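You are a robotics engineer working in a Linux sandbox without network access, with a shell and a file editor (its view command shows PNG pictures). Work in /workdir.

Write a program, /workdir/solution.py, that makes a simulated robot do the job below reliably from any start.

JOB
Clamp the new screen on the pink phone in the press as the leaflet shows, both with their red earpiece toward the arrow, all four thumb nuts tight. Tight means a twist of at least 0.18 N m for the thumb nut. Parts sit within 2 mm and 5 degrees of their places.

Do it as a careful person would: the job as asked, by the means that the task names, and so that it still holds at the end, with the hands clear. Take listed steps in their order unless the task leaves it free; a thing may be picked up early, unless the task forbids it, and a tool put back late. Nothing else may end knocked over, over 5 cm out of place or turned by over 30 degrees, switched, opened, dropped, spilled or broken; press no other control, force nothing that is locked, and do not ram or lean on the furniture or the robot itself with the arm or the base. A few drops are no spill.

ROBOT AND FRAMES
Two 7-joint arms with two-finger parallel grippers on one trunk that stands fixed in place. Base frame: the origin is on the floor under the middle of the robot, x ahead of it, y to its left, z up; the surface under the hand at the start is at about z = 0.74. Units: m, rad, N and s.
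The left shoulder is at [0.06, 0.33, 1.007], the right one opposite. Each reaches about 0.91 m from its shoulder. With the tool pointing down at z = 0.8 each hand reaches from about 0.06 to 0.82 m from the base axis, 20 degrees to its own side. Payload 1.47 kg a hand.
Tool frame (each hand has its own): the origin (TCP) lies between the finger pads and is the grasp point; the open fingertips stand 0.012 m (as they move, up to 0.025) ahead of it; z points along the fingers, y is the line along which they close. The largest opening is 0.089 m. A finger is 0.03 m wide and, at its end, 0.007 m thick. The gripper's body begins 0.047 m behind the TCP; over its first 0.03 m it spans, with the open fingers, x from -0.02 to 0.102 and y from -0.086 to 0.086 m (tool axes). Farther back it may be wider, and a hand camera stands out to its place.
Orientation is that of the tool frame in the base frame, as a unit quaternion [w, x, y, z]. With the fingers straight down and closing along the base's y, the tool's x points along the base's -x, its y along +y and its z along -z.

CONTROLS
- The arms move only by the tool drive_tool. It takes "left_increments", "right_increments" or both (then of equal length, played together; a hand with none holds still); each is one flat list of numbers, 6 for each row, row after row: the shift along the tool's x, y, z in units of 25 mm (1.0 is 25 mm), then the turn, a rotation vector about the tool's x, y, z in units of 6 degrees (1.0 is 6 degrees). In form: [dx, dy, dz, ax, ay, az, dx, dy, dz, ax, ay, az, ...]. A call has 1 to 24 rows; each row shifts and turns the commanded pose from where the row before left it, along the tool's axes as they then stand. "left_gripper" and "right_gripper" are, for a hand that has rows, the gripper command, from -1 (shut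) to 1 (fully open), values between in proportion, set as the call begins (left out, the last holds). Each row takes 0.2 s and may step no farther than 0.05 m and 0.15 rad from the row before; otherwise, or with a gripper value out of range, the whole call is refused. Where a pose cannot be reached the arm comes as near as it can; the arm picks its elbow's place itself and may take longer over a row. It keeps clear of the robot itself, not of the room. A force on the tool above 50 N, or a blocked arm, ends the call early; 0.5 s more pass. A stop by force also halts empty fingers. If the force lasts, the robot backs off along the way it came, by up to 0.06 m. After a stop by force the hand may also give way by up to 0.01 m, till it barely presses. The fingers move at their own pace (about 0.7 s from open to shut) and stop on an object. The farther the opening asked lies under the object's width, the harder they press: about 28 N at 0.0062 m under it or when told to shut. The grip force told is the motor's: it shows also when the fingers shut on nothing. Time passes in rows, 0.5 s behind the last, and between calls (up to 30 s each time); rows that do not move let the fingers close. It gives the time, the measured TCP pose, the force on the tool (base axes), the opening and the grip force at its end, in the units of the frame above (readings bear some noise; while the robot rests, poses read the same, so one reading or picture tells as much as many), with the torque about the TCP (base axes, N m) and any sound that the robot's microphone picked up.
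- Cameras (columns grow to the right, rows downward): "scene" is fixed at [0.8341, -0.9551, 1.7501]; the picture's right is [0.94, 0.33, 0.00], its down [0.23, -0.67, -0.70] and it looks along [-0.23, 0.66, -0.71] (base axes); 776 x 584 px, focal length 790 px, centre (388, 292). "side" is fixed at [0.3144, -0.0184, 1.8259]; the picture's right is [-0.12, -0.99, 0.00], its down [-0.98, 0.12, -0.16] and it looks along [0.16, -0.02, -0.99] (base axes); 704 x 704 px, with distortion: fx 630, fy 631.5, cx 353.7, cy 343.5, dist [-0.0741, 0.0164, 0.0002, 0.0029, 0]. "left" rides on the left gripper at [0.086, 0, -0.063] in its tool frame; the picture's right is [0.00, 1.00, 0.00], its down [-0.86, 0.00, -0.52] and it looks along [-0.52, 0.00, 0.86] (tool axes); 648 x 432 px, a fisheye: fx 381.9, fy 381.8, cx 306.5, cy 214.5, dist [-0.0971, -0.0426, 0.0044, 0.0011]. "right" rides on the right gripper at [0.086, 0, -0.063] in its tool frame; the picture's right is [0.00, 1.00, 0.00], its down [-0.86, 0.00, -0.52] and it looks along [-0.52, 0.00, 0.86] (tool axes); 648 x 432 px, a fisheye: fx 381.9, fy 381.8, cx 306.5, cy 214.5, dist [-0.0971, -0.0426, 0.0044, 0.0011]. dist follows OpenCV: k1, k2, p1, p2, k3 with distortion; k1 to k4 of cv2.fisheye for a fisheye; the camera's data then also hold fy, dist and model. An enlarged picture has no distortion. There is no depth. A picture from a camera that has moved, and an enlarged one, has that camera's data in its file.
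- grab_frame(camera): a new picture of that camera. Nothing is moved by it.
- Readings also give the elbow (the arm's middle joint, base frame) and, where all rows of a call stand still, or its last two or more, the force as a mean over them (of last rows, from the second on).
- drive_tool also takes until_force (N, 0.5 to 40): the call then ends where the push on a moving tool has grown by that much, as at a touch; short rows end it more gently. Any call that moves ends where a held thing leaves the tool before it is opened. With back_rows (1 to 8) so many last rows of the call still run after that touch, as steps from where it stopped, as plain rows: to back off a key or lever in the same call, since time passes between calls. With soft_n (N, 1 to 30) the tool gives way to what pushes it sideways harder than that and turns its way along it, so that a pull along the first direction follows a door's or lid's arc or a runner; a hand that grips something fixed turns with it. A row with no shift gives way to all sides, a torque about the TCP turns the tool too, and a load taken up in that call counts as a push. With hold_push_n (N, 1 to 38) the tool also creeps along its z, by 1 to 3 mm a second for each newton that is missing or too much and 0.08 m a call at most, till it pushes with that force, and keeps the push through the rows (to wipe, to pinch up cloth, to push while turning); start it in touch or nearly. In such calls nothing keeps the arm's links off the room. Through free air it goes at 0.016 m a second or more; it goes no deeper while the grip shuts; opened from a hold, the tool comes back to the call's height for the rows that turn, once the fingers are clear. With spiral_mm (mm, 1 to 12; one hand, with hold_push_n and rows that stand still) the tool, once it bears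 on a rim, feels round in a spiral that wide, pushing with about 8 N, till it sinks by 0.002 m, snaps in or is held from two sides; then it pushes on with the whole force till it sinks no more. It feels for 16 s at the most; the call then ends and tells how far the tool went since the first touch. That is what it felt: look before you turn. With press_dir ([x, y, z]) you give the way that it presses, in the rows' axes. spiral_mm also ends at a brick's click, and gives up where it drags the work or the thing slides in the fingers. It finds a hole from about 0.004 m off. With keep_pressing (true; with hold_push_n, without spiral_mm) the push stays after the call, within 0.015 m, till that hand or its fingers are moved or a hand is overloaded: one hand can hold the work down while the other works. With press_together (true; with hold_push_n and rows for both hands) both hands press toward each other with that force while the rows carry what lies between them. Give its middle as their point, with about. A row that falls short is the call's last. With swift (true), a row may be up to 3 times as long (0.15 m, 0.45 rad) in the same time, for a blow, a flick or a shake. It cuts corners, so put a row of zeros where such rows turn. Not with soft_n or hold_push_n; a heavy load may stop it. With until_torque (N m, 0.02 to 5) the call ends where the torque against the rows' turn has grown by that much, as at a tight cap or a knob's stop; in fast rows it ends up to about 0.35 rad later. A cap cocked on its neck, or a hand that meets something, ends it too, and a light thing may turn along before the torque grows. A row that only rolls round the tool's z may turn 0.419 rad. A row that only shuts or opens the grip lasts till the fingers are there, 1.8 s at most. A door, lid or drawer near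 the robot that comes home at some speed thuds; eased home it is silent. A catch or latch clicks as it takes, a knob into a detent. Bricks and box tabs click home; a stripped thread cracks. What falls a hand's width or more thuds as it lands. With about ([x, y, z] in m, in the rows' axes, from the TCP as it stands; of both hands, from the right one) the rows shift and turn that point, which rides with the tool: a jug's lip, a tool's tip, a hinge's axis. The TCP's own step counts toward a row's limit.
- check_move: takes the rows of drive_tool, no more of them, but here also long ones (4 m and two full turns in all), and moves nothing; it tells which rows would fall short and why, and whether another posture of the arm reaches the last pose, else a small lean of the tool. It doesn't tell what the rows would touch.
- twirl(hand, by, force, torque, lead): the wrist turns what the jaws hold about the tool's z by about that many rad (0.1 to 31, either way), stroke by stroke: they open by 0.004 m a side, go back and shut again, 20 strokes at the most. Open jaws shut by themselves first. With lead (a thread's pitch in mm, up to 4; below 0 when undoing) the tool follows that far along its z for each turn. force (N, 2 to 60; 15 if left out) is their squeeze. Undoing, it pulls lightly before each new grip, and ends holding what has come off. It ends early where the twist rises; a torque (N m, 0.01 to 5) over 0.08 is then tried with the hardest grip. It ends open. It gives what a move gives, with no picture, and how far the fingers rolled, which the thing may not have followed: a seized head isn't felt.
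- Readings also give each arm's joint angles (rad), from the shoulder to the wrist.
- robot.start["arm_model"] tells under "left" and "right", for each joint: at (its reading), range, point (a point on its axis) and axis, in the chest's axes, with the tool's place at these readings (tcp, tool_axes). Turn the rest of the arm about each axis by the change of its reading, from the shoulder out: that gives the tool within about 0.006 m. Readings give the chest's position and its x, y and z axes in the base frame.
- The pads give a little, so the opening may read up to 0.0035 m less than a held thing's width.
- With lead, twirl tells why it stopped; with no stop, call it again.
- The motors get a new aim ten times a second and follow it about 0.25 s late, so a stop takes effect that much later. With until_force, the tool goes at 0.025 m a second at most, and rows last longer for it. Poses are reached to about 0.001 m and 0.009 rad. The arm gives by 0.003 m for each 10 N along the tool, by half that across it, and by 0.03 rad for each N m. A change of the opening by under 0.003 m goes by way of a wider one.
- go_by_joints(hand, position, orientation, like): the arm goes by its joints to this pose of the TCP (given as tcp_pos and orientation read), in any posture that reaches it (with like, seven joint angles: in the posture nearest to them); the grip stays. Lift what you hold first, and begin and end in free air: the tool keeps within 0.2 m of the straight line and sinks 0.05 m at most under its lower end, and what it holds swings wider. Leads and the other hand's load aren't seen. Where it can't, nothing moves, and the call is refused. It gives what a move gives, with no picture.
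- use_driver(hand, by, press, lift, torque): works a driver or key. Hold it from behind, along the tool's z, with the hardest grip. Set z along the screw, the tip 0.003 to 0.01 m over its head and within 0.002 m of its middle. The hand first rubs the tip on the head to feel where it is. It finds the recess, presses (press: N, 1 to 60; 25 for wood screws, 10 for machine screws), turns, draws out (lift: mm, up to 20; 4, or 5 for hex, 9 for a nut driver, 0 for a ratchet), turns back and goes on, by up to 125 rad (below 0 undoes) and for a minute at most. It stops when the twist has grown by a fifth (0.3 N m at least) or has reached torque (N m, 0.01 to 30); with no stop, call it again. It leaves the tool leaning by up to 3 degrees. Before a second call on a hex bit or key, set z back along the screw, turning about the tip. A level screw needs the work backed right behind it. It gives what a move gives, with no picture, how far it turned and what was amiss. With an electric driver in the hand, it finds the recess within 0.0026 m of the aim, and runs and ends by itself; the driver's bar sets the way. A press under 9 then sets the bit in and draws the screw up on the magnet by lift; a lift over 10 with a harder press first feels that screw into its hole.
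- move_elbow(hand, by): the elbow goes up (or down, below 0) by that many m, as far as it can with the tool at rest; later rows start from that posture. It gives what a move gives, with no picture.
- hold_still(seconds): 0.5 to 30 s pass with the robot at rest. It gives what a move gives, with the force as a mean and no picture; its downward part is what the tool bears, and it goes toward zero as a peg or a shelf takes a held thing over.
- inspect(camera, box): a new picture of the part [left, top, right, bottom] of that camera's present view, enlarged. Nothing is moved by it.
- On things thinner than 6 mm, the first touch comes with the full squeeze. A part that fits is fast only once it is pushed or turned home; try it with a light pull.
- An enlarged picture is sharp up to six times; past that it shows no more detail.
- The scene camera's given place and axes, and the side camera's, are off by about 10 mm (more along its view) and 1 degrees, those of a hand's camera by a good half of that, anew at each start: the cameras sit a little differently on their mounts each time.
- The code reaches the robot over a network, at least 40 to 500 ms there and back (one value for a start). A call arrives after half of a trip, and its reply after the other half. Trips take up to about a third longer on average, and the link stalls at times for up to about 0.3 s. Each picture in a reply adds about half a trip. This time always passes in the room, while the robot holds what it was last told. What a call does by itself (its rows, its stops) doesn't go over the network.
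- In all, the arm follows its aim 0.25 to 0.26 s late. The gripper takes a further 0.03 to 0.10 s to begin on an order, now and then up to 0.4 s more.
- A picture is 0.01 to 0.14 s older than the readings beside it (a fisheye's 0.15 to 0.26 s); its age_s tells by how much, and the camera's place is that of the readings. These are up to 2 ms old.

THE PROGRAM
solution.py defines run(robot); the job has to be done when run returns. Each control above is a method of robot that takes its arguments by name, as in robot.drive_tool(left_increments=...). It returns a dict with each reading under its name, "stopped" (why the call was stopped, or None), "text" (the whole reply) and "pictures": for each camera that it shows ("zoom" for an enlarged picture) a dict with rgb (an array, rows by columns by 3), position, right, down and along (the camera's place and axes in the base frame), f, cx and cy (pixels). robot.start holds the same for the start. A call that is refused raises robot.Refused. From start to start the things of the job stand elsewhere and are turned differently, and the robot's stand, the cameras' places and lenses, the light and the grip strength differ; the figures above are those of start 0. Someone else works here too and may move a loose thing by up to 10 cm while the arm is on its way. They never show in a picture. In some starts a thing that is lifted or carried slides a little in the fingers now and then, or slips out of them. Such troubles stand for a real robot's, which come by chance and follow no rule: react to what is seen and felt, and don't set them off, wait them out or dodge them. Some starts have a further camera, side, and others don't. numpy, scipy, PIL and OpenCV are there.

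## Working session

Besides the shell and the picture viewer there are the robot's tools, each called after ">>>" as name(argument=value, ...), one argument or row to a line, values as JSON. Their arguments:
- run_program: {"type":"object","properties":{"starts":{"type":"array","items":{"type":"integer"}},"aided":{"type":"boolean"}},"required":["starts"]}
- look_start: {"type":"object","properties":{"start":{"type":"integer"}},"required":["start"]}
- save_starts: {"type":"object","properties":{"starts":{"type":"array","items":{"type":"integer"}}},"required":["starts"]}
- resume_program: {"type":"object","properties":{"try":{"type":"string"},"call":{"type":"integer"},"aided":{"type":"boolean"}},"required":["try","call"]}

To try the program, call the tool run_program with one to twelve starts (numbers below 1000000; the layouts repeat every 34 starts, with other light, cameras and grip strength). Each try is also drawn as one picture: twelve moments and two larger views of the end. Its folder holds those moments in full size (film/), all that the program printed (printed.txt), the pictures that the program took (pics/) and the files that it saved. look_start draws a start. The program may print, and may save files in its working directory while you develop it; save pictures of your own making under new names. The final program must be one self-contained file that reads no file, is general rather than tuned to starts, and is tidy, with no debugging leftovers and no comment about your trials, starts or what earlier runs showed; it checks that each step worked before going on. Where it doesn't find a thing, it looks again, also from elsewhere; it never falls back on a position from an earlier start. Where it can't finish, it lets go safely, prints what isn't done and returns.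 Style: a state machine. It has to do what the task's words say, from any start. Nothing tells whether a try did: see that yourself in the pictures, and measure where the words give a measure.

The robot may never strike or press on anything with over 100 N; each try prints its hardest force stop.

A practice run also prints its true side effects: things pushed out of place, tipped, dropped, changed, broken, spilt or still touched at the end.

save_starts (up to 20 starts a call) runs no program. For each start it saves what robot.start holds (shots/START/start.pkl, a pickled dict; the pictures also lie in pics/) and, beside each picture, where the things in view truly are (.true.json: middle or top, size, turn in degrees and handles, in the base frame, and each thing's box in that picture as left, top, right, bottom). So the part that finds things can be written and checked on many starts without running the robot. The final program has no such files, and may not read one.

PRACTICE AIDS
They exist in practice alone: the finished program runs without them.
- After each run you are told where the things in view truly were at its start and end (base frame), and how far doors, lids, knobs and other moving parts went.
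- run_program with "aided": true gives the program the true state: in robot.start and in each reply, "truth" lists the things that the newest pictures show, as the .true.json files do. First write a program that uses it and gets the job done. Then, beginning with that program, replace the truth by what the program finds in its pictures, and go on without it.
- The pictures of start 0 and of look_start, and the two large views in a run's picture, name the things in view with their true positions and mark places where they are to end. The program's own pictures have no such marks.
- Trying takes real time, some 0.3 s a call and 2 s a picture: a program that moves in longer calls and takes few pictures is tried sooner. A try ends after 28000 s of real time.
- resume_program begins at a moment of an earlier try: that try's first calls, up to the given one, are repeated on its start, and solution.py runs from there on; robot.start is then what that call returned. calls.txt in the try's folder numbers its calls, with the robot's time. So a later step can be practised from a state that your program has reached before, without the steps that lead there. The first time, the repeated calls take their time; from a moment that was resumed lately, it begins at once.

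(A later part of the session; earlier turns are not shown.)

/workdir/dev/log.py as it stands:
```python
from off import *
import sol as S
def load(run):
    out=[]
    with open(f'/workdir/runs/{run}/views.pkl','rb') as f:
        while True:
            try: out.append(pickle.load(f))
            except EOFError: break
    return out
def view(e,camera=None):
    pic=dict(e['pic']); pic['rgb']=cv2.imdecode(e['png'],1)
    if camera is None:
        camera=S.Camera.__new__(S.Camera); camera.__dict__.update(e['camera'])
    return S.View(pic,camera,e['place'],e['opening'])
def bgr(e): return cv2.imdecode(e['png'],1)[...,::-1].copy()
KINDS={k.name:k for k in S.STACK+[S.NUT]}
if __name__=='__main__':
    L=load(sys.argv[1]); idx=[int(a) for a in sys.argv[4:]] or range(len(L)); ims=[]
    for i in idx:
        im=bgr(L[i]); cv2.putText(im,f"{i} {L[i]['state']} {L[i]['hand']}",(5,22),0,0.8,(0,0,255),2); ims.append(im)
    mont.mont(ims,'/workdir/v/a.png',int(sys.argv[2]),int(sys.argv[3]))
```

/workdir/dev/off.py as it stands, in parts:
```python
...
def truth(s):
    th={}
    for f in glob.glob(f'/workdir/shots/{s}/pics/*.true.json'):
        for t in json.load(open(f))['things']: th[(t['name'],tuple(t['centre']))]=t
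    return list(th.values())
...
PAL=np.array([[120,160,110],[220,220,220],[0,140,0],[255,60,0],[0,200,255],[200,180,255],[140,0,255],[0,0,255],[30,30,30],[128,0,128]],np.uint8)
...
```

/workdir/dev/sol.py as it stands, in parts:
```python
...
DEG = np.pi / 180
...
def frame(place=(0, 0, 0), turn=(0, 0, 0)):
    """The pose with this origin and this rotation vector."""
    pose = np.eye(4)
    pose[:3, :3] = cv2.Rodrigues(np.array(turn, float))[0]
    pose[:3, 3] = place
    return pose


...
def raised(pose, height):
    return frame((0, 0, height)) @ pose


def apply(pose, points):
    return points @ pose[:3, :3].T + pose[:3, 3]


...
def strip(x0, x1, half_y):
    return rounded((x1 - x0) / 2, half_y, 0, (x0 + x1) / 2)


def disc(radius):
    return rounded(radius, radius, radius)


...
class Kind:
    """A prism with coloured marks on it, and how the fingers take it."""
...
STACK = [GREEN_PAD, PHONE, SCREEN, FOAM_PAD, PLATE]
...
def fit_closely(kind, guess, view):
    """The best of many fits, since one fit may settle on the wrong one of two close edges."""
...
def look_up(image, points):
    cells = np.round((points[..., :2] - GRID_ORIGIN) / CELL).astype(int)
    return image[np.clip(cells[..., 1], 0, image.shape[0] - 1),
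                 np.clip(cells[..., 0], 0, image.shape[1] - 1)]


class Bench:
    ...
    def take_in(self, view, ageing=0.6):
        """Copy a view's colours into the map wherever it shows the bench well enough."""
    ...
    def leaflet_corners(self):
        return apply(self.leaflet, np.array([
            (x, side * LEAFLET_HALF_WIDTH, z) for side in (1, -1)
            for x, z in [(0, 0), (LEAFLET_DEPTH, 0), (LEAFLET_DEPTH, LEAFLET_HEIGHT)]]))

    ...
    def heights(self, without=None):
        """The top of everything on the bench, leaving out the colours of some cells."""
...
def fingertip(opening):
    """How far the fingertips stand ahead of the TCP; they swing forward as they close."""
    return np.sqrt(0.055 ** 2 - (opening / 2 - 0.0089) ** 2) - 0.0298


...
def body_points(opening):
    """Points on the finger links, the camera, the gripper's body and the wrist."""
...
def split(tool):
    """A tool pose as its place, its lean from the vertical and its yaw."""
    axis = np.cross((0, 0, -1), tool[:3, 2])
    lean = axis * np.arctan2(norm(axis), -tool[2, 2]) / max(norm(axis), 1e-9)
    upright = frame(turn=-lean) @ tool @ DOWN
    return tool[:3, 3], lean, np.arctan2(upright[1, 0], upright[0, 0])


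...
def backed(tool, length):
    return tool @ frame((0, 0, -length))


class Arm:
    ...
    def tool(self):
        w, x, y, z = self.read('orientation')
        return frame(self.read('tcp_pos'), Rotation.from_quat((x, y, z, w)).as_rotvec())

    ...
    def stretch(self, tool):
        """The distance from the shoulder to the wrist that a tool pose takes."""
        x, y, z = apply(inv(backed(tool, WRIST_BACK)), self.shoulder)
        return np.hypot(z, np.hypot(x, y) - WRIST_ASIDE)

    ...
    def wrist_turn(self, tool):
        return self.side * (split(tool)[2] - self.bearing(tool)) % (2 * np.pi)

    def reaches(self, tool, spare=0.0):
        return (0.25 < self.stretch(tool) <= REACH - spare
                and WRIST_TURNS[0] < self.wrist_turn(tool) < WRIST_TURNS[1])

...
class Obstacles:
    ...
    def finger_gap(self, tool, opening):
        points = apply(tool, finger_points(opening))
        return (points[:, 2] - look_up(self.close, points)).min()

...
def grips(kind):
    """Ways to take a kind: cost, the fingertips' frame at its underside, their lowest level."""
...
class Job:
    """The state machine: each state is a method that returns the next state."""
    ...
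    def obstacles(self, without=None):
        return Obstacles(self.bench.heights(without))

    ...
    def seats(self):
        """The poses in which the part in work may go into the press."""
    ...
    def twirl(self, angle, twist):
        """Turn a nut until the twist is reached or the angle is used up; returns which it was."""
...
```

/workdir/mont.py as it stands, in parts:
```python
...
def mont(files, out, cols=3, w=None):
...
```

```bash
cd /workdir/dev; cat > t_plate.py <<'E'
from log import *
MM=1e-3
for run,idx in [('011_start0',[43,44,45,46]),('011_start1',[43,45,46]),('011_start4',[44,46,47])]:
    L=load(run)
    for i in idx:
        e=L[i]; v=view(e); t=[x for x in e['truth'] if 'plate' in x['name']][0]
        guess=e['pose'] if e['hold'] is None else v.tool@e['hold']
        if e['state']=='check': guess=e['press']@S.frame((0,0,0.036))
        out=[]
        for th in (6,7,8,9):
            K=S.Kind('p',S.strip(-66,66,56),th*MM,S.DARK,(0.0,th*MM),symmetry=2,marks=[(S.disc(13),34*MM,S.BLUE)],holes=[S.disc(3.6)+p for p in S.STUDS],width=26*MM)
            S.PLATE=K
            p,sh=S.fit_closely(K,guess,v); out.append(f'{th}: {sh:.2f} {(S.apply(p,np.array([0,0,.017]))-t["centre"])*1000}')
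        print(run,i,e['state'],' | '.join(out))
E
python3 t_plate.py; python3 log.py 011_start0 2 700 43 46 53 58
```

```text
011_start0 43 approach 6: 0.76 [-0.03 -0.48  1.93] | 7: 0.75 [-0.05 -0.32  0.81] | 8: 0.75 [-0.05 -0.25 -0.19] | 9: 0.75 [-0.05 -0.2  -1.18]
011_start0 44 carry 6: 0.79 [-0.24  0.22  1.68] | 7: 0.79 [-0.32  0.25  0.66] | 8: 0.77 [-0.39  0.29 -0.35] | 9: 0.77 [-0.23  0.39 -1.31]
011_start0 45 seat 6: 0.77 [-0.3   0.32  1.68] | 7: 0.77 [-0.29  0.23  0.66] | 8: 0.76 [-0.28  0.14 -0.36] | 9: 0.75 [-0.27  0.11 -1.38]
011_start0 46 check 6: 0.59 [-0.54 -0.56  0.86] | 7: 0.59 [-0.54 -0.58 -0.15] | 8: 0.58 [-0.53 -0.65 -1.18] | 9: 0.56 [-0.52 -0.76 -2.23]
011_start1 43 approach 6: 0.67 [ 0.73 -0.41  2.11] | 7: 0.66 [ 0.68 -0.41  1.11] | 8: 0.66 [ 0.64 -0.4   0.12] | 9: 0.66 [ 0.59 -0.4  -0.89]
011_start1 45 seat 6: 0.58 [-0.52 -0.16  1.04] | 7: 0.58 [-0.53 -0.28  0.03] | 8: 0.57 [-0.53 -0.4  -1.  ] | 9: 0.59 [-0.52 -0.6  -2.04]
011_start1 46 check 6: 0.55 [-0.34 -0.57 -0.26] | 7: 0.55 [-0.34 -0.57 -1.26] | 8: 0.55 [-0.34 -0.57 -2.26] | 9: 0.55 [-0.34 -0.57 -3.26]
011_start4 44 approach 6: 0.71 [ 0.64 -0.16  1.13] | 7: 0.72 [ 0.64 -0.17  0.15] | 8: 0.75 [ 0.64 -0.17 -0.83] | 9: 0.77 [ 0.64 -0.17 -1.82]
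011_start4 46 seat 6: 0.72 [-0.04 -0.25  1.68] | 7: 0.76 [-0.24 -0.21  0.66] | 8: 0.77 [-0.46 -0.13 -0.41] | 9: 0.76 [-0.67 -0.03 -1.49]
011_start4 47 check 6: 0.66 [-0.23 -0.42  0.66] | 7: 0.62 [-0.43 -0.38 -0.4 ] | 8: 0.63 [-0.71 -0.37 -1.44] | 9: 0.66 [-0.92 -0.35 -2.5 ]
```

View /workdir/v/a.png

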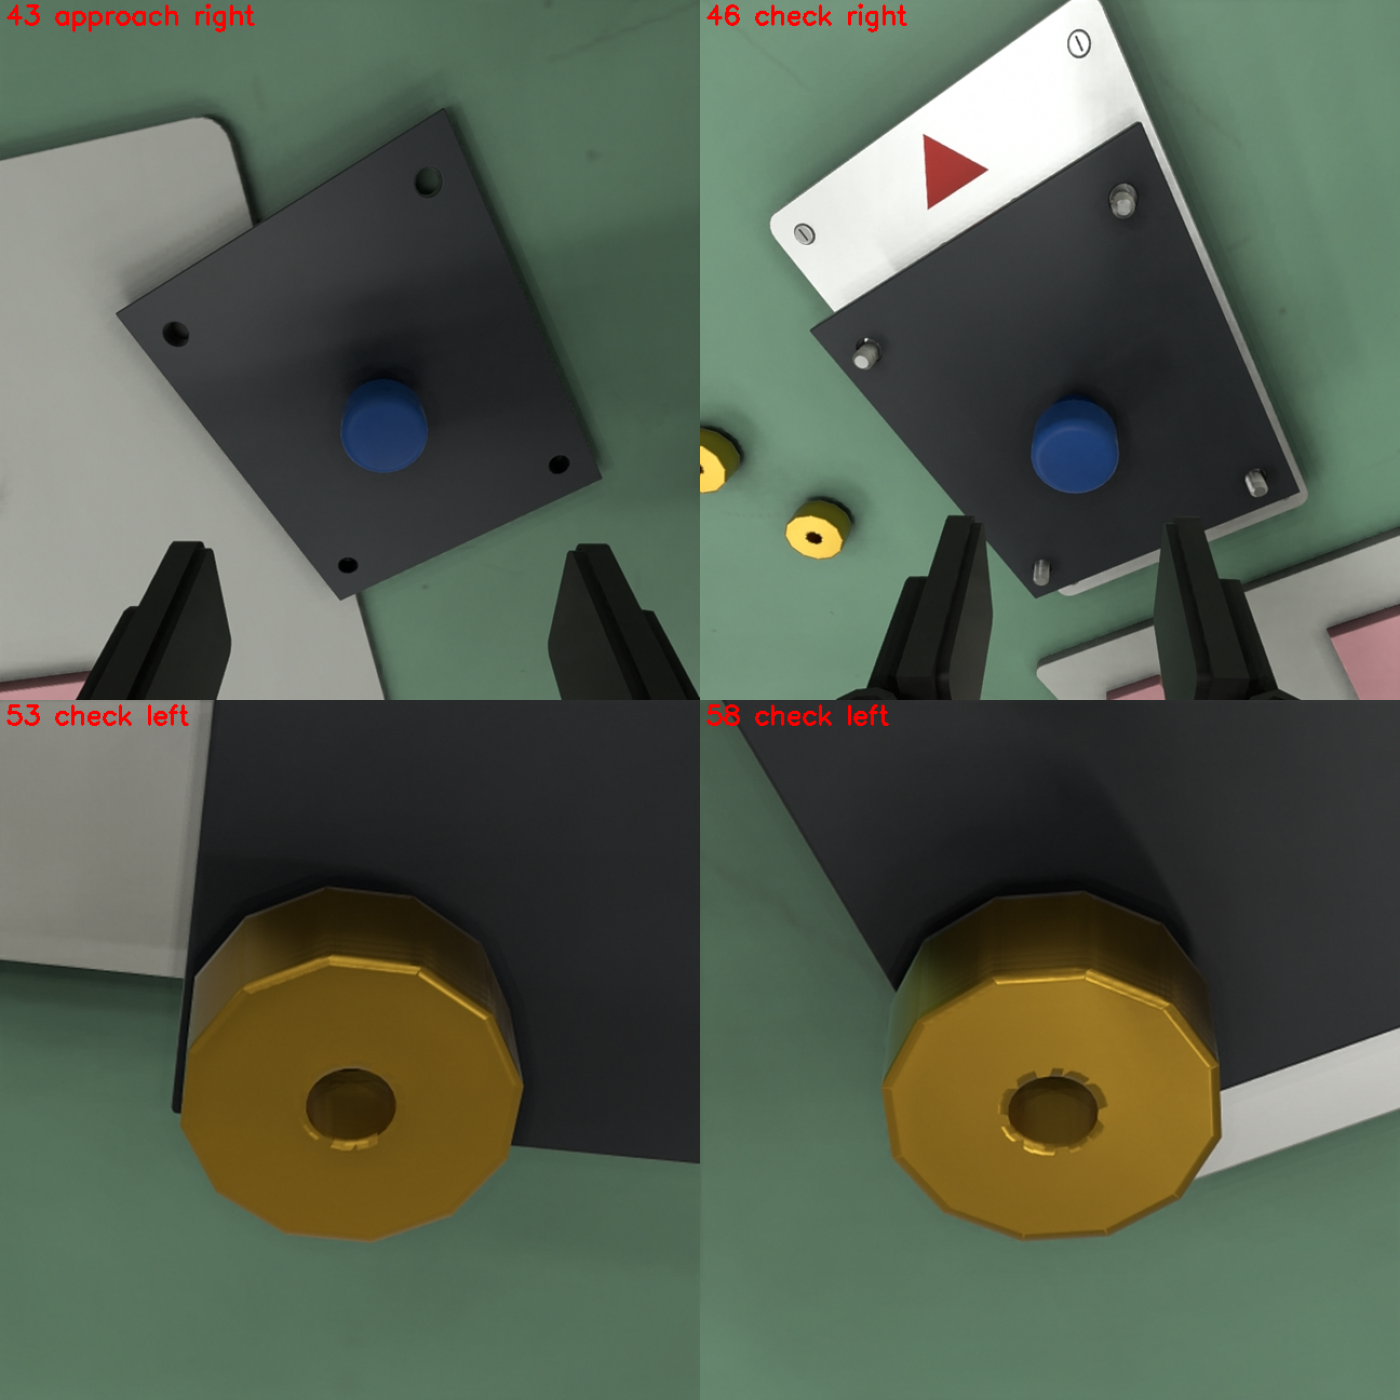

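```bash
cd /workdir/dev; cat > rig.py <<'E'
from log import *
MM=1e-3;DEG=np.pi/180
class Robot:
    def __init__(s,start): s.start=pickle.load(open(f'/workdir/shots/{start}/start.pkl','rb')); s.Refused=KeyError
def job_at(run,upto,fitted=5):
    start=int(run.split('start')[1]); J=S.Job(Robot(start)); L=load(run)[:upto+1]; e=L[-1]; B=J.bench
    B.press,B.leaflet=e['press'],e['leaflet']; B.z=B.press[2,3]
    for a in J.arms:
        for x in L:
            if x['hand']==a.hand: a.camera.__dict__.update(x['camera'])
    cams={a.hand:a.camera for a in J.arms}
    for x in L:
        if x['pic'].get('model')=='fisheye':
            v=view(x,cams[x['hand']]); J.views.append(v); B.take_in(v,ageing=1.0 if x['state'] in('survey','calibrate') else 0.6)
    for k in S.STACK[:fitted]:
        J.kind=k; B.fitted.append((k,J.seats()[0]))
    return J,L
def show_map(B,path='/workdir/v/a.png',without=None):
    a=PAL[B.labels]; h=np.clip((B.heights(without)-B.z)/0.06*255,0,255).astype(np.uint8)
    f=lambda im: np.ascontiguousarray(im.transpose(1,0,2)[::-1,::-1])
    mont.mont([f(a),f(cv2.applyColorMap(h,cv2.COLORMAP_JET))],path,2,800)
E
python3 - <<'E'
from rig import *
J,L=job_at('011_start4',59); show_map(J.bench); print(J.bench.leaflet_corners())
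E
python3 log.py 011_start4 2 700 48 55; cp ../v/a.png ../v/b.png; python3 -c "
from rig import *
J,L=job_at('011_start4',59); show_map(J.bench)"
```

```text
[[ 0.77  0.3   0.74]
 [ 0.96  0.3   0.74]
 [ 0.96  0.3   1.  ]
 [ 0.77 -0.12  0.74]
 [ 0.96 -0.12  0.74]
 [ 0.96 -0.12  1.  ]]
```

View /workdir/v/a.png

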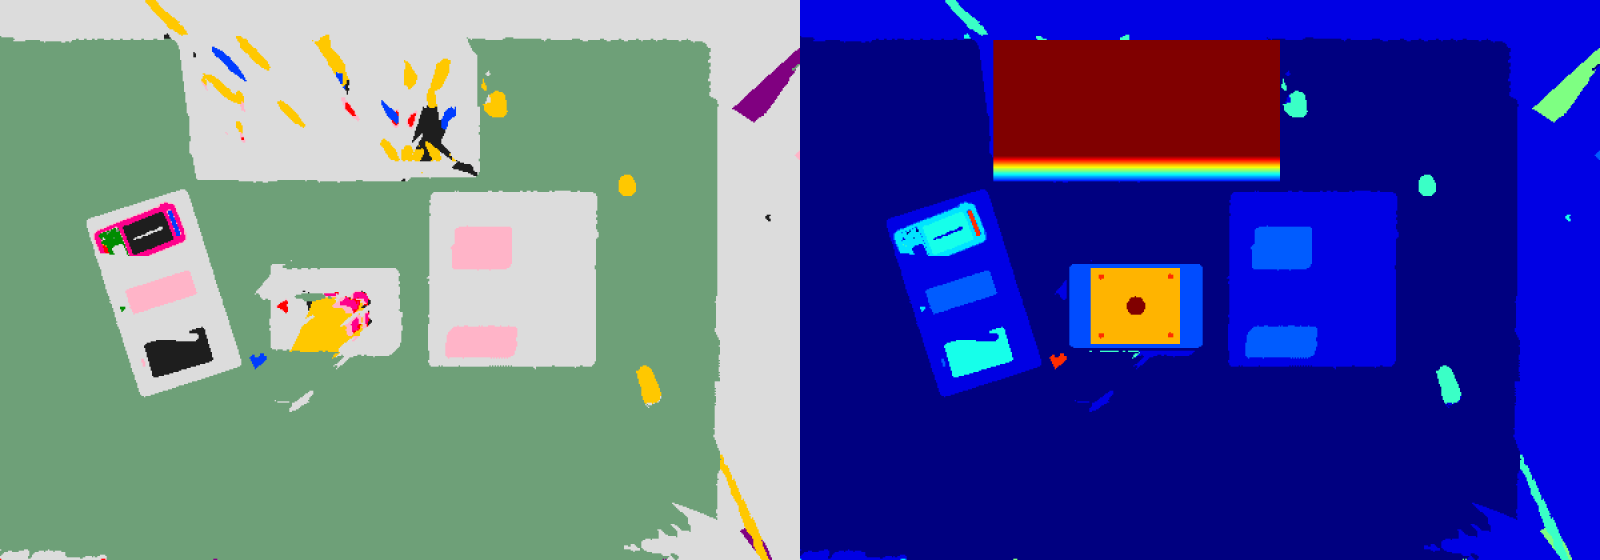

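View /workdir/v/b.png

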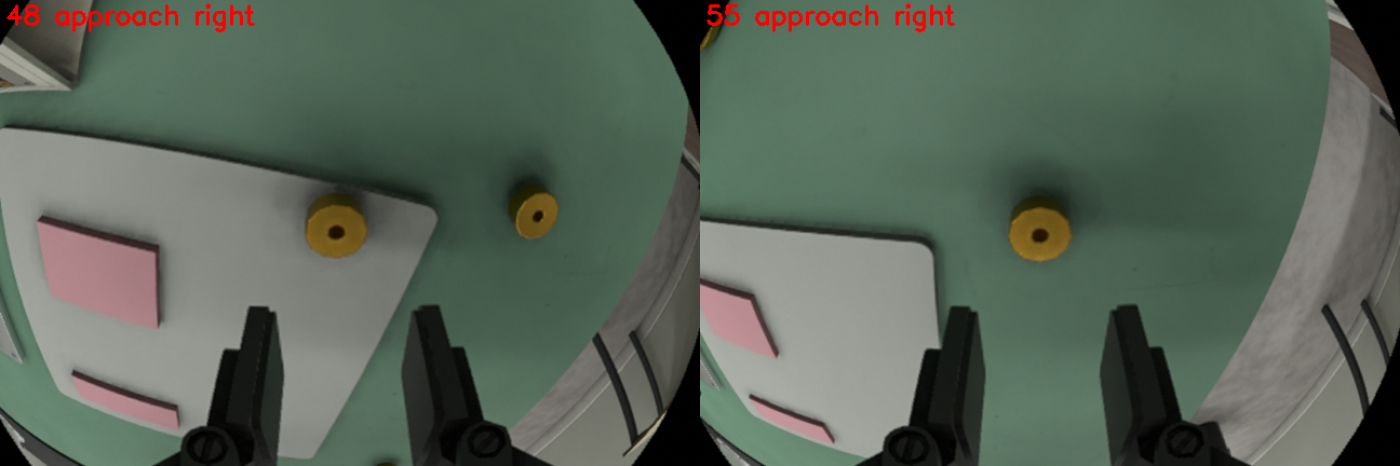

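```bash
cd /workdir/dev; cat > t_why.py <<'E'
from rig import *
from collections import Counter
J,L=job_at('011_start4',59); B=J.bench; kind=S.NUT
pose=S.frame((0.8753,-0.1479,0.74))
B.labels[:]=S.MAT
ob=J.obstacles(); wide=kind.width+2*S.FINGER_ROOM; arm=J.arms[1]
for cost,tips,lowest in S.grips(kind):
    tool=S.backed(pose@S.raised(tips,lowest),S.fingertip(kind.width))
    if not arm.reaches(tool): continue
    pts=S.apply(tool,S.body_points(wide)); bg=(pts[:,2]-S.look_up(ob.wide,pts)); 
    side=(-0.116-pts[:,1]); k=bg.argmin()
    _,lean,yw=S.split(tool)
    if bg.min()>-0.1 or side.min()>-0.01: print(f'yaw {np.degrees(yw):.0f} lean {np.degrees(lean)[:2]} st {arm.stretch(tool):.3f} turn {np.degrees(arm.wrist_turn(tool)):.0f} fgap {ob.finger_gap(tool,wide)*1000:.1f} body {bg.min()*1000:.0f} at {S.body_points(wide)[k]*1000} side {side.min()*1000:.0f} low {lowest*1000:.1f}')
E
python3 t_why.py
```

```text
yaw 45 lean [ 35.36 -35.36] st 0.622 turn 318 fgap -124.6 body -47 at [-15.    44.5  -15.83] side 8 low 6.1
yaw 45 lean [ 28.28 -28.28] st 0.639 turn 320 fgap -133.7 body -65 at [-15.    44.5  -15.83] side 1 low 5.4
yaw 180 lean [ -0. -50.] st 0.602 turn 197 fgap -152.0 body -96 at [ 15.   -44.5  -15.83] side -31 low 6.1
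yaw -165 lean [ 10.35 -38.64] st 0.617 turn 177 fgap -152.9 body -89 at [ 15.   -44.5  -15.83] side -23 low 5.4
yaw -165 lean [ 12.94 -48.3 ] st 0.600 turn 177 fgap -144.9 body -80 at [ 15.   -44.5  -15.83] side -20 low 6.1
yaw -150 lean [ 20.   -34.64] st 0.623 turn 158 fgap -144.6 body -76 at [ 15.   -44.5  -15.83] side -13 low 5.4
yaw -150 lean [ 25.  -43.3] st 0.605 turn 157 fgap -135.6 body -69 at [ 15.   -44.5  -15.83] side -8 low 6.1
yaw -135 lean [ 28.28 -28.28] st 0.639 turn 140 fgap -133.7 body -65 at [ 15.   -44.5  -15.83] side -12 low 5.4
yaw -135 lean [ 35.36 -35.36] st 0.622 turn 138 fgap -124.6 body -47 at [ 15.   -44.5  -15.83] side 4 low 6.1
```

```bash
cd /workdir/dev; python3 - <<'E'
from off import *
import matplotlib
E
python3 - <<'E'
import sys; sys.path.insert(0,'/workdir/dev')
from off import *
for s in range(17):
    T=truth(s); lf=[t for t in T if t['name']=='leaflet']; 
    if s==0: print(lf[0])
    l=lf[0] if lf else None
    print(s,'leaf',l and (l['centre'],l['yaw'],l['size']),'| nuts',[(t['centre'][0],t['centre'][1],t.get('tilt')) for t in T if 'nut' in t['name']],'plate',[(t['centre'][:2],t.get('tilt')) for t in T if 'plate' in t['name']])
E
```

```text
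Traceback (most recent call last):
  File "<stdin>", line 2, in <module>
ModuleNotFoundError: No module named 'matplotlib'
Traceback (most recent call last):
  File "<stdin>", line 5, in <module>
IndexError: list index out of range
```

```bash
cd /workdir/dev; python3 - <<'E'
from off import *
for s in range(17):
    T=truth(s); lf=[t for t in T if 'leaflet' in t['name']]; 
    l=lf[0] if lf else None
    print(s,'leaf',l and (l['centre'],l['yaw'],l['size']),'| nuts',[(t['centre'][0],t['centre'][1],t.get('tilt')) for t in T if 'nut' in t['name']],'plate',[(t['centre'][:2],t.get('tilt')) for t in T if 'plate' in t['name']])
E
```

```text
0 leaf None | nuts [(0.373, -0.244, 0), (0.424, 0.089, 0), (0.848, -0.223, 0), (0.441, 0.036, 0)] plate [([0.639, -0.378], 3)]
1 leaf None | nuts [(0.501, 0.078, 0), (0.717, -0.093, 33), (0.552, -0.389, 0), (0.395, -0.053, 0)] plate [([0.77, -0.262], 3)]
2 leaf None | nuts [(0.807, -0.374, 0), (0.565, -0.239, 0), (0.436, -0.116, 0), (0.448, -0.284, 0)] plate [([0.8, -0.198], 5)]
3 leaf None | nuts [(0.587, -0.131, 7), (0.475, -0.152, 0), (0.484, -0.224, 0), (0.419, -0.334, 0)] plate [([0.77, -0.363], 0)]
4 leaf ([0.869, 0.095, 0.873], -90.0, [0.42, 0.193, 0.265]) | nuts [(0.735, -0.248, 0), (0.47, -0.372, 0), (0.876, -0.148, 0), (0.763, -0.341, 0)] plate [([0.672, -0.13], 0)]
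5 leaf None | nuts [(0.553, -0.292, 0), (0.62, -0.304, 0), (0.359, 0.035, 0), (0.779, -0.114, 0)] plate [([0.655, -0.021], 1)]
6 leaf None | nuts [(0.63, -0.238, 44), (0.769, 0.02, 37), (0.483, -0.094, 0), (0.696, -0.068, 0)] plate [([0.523, 0.118], 0)]
7 leaf None | nuts [(0.56, 0.122, 0), (0.781, -0.262, 0), (0.744, -0.15, 0), (0.697, -0.346, 0)] plate [([0.624, -0.216], 0)]
8 leaf None | nuts [(0.529, -0.386, 0), (0.791, -0.213, 0), (0.857, -0.236, 0), (0.565, -0.066, 28)] plate [([0.693, -0.065], 4)]
9 leaf None | nuts [(0.412, -0.242, 0), (0.765, 0.112, 0), (0.858, -0.223, 0), (0.449, -0.087, 0)] plate [([0.65, -0.298], 3)]
10 leaf None | nuts [(0.527, -0.252, 0), (0.41, 0.134, 0), (0.689, 0.119, 0), (0.779, -0.097, 0)] plate [([0.616, -0.055], 8)]
11 leaf None | nuts [(0.431, -0.13, 0), (0.756, -0.218, 0), (0.841, -0.212, 0), (0.583, -0.311, 41)] plate [([0.726, -0.055], 6)]
12 leaf None | nuts [(0.66, -0.287, 0), (0.542, 0.079, 0), (0.522, -0.003, 0), (0.651, -0.044, 0)] plate [([0.523, -0.366], 3)]
13 leaf None | nuts [(0.653, -0.336, 0), (0.684, -0.27, 0), (0.838, -0.265, 0), (0.558, -0.334, 0)] plate [([0.719, -0.036], 7)]
14 leaf None | nuts [(0.441, -0.042, 0), (0.774, 0.057, 0), (0.495, -0.205, 0), (0.631, 0.021, 0)] plate [([0.719, -0.107], 0)]
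15 leaf None | nuts [(0.641, -0.36, 0), (0.446, -0.087, 0), (0.711, -0.311, 0), (0.453, -0.37, 0)] plate [([0.668, -0.111], 0)]
16 leaf None | nuts [(0.652, -0.384, 0), (0.738, -0.356, 0), (0.808, 0.101, 0), (0.613, -0.164, 0)] plate [([0.698, -0.093], 0)]
```

```bash
cd /workdir; sed -n '360,368p' runs/011_start1/calls.txt | cut -c1-220; cat > solution.py <<'E'
import numpy as np
def run(robot):
    def show(tag,r,h='left'):
        extra=[l[:250] for l in r['text'].split('\n') if l and not l.startswith(('left_','right_','chest','clock','left joint','right joint','truth'))]
        print(tag,r['clock'],r[h+'_tcp_pos'],'F',r[h+'_wrist_force'],'T',r[h+'_ft_torque'],'w',r[h+'_opening'],r[h+'_joint angles'],extra,flush=True); return r
    def nut():
        g=robot.grab_frame(camera='left'); print('   ',[(t['centre'],t['yaw'],t['tilt']) for t in g['truth'] if 'nut' in t['name'] and t['centre'][2]>0.78])
    show('start',robot.start); print(sorted(robot.start)); nut()
    show('pull',robot.drive_tool(left_increments=[0,0,-0.04,0,0,0]*3,until_force=4)); nut()
    show('roll',robot.drive_tool(left_increments=[0,0,0,0,0,2]*4,hold_push_n=4)); nut()
    show('pull',robot.drive_tool(left_increments=[0,0,-0.04,0,0,0]*3,until_force=4)); nut()
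    show('twirl',robot.twirl(hand='left',by=4,force=15,torque=0.06,lead=1.0)); nut()
    show('twirl',robot.twirl(hand='left',by=2,force=15,torque=0.06,lead=1.0)); nut()
    show('undo',robot.twirl(hand='left',by=-12,force=15,lead=-1.0)); nut()
    r=show('right',robot.hold_still(seconds=0.5),'right')
    r=show('joints',robot.go_by_joints(hand='right',position=r['right_tcp_pos'],orientation=r['right_orientation'],like=[-0.26,0,0,2.2,0,0.9,0]),'right'); print(r['right_elbow'])
E
```

```text
360 498.6 s drive_tool
361 499.4 s drive_tool
362 500.1 s drive_tool
363 501.5 s drive_tool
364 502.3 s drive_tool
365 513.7 s twirl
366 514.9 s drive_tool
367 516.6 s drive_tool
368 517.7 s hold_still
```

>>> resume_program(
  try="011_start1",
  call=364,
  aided=true,
)

```text
start 1: the program ran to its end; ended at 601 s after 15 calls; force stops 0; side effects: none; picture: runs/012_start1/film.png
truly, at the start (base frame, m): green silicone pad middle [0.532, 0.27, 0.755], turned -91.0 degrees; open pink phone middle [0.624, 0.271, 0.757], turned -85.0 degrees; new screen middle [0.44, 0.269, 0.754], turned -91.0 degrees; yellow foam pad middle [0.515, -0.185, 0.757], turned -88.0 degrees; pressure plate middle [0.77, -0.262, 0.761], turned 21.0 degrees; thumb nut middle [0.501, 0.078, 0.747], turned 136.0 degrees; thumb nut middle [0.717, -0.093, 0.75], turned 61.0 degrees; thumb nut middle [0.552, -0.389, 0.747], turned 164.0 degrees; thumb nut middle [0.395, -0.053, 0.747], turned -86.0 degrees; long parts board middle [0.532, 0.27, 0.746], turned -89.0 degrees; square parts board middle [0.6, -0.225, 0.746], turned -90.0 degrees
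truly, at the end (base frame, m): green silicone pad middle [0.58, 0.045, 0.754], turned -90.0 degrees; open pink phone middle [0.58, 0.045, 0.761], turned -90.0 degrees; new screen middle [0.58, 0.045, 0.766], turned -90.0 degrees; yellow foam pad middle [0.58, 0.045, 0.772], turned -90.0 degrees; pressure plate middle [0.58, 0.045, 0.793], turned 90.0 degrees; thumb nut middle [0.501, 0.078, 0.747], turned 136.0 degrees; thumb nut middle [0.624, -0.007, 0.797], turned -80.0 degrees; thumb nut middle [0.552, -0.389, 0.747], turned 164.0 degrees; thumb nut middle [0.395, -0.053, 0.747], turned -86.0 degrees; square parts board middle [0.6, -0.225, 0.746], turned -90.0 degrees; leaflet middle [0.852, 0.075, 0.873], turned -91.0 degrees; long parts board middle [0.532, 0.27, 0.746], turned -89.0 degrees
start 502.3 [0.6234, -0.0069, 0.819] F [-1.2, 1.2, 3.7] T [0.02, 0.03, -0.27] w 0.0244 [0.52, 0.777, 0.028, 1.351, -0.031, 0.99, -0.07] []
['arm_model', 'chest axes', 'chest position', 'clock', "left joints allow a turn about the tool's z of", 'left_elbow', 'left_ft_torque', 'left_grip_force', 'left_joint angles', 'left_opening', 'left_orientation', 'left_tcp_pos', 'left_wrist_force', 'pictures', 'right_elbow', 'right_ft_torque', 'right_grip_force', 'right_joint angles', 'right_opening', 'right_orientation', 'right_tcp_pos', 'right_wrist_force', 'stopped', 'text', 'truth']
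    [([0.624, -0.007, 0.797], 164.0, 0)]
pull 503.6 [0.6234, -0.0069, 0.819] F [1.4, -0.2, -1.9] T [0.02, 0.05, -0.54] w 0.0244 [0.52, 0.777, 0.028, 1.351, -0.03, 0.99, -0.07] []
    [([0.624, -0.007, 0.797], 164.0, 0)]
roll 505.0 [0.6236, -0.0068, 0.8189] F [-2.2, 1.7, 4.9] T [-0.12, 0.23, 0.01] w 0.0244 [0.405, 0.789, 0.192, 1.346, -0.159, 0.998, -0.82] []
    [([0.624, -0.007, 0.797], 118.0, 0)]
pull 506.3 [0.6236, -0.0069, 0.8189] F [0.2, -1.8, -0.4] T [-0.11, 0.14, 0.02] w 0.0244 [0.405, 0.791, 0.19, 1.342, -0.161, 1.004, -0.822] []
    [([0.624, -0.007, 0.797], 118.0, 0)]
twirl 535.0 [0.6235, -0.0072, 0.8181] F [0.6, -0.2, 0.1] T [0.01, 0.0, -0.01] w 0.0369 [0.41, 0.785, 0.183, 1.353, -0.157, 0.991, -0.616] ['fingers rolled: 3.997', 'strokes: 4']
    [([0.624, -0.007, 0.796], -109.0, 0)]
twirl 543.4 [0.623, -0.0068, 0.8176] F [-0.1, 0.9, -0.1] T [0.02, 0.01, 0.0] w 0.039 [0.164, 0.85, 0.55, 1.353, -0.476, 1.035, -2.442] ['fingers rolled: 2.007', 'strokes: 2']
    [([0.624, -0.007, 0.796], 138.0, 0)]
undo 594.2 [0.6236, -0.0069, 0.8192] F [0.0, -0.4, 0.9] T [0.0, 0.0, -0.02] w 0.0383 [0.468, 0.766, 0.096, 1.375, -0.072, 0.963, 0.147] ['fingers rolled: -8.604', 'strokes: 6', 'stopped: it turns too hard, or the strokes slip, at about 0.52 N m']
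    [([0.624, -0.007, 0.797], -80.0, 0)]
right 595.3 [0.3601, -0.4099, 1.0083] F [0.0, -0.6, 0.5] T [-0.01, -0.02, 0.0] w 0.0349 [1.89, 0.079, -2.203, 1.974, -3.077, -1.218, 2.803] []
joints 601.4 [0.3598, -0.4097, 1.008] F [-0.7, 0.2, 0.2] T [0.02, 0.02, 0.01] w 0.0349 [-0.244, -0.576, -0.009, 2.443, -0.012, 1.274, -0.253] []
[-0.055, -0.303, 1.2794]
```

```bash
cd /workdir/dev; python3 log.py 011_start0 3 520 28 30 31 33 35 36
```

```text
(no output)
```

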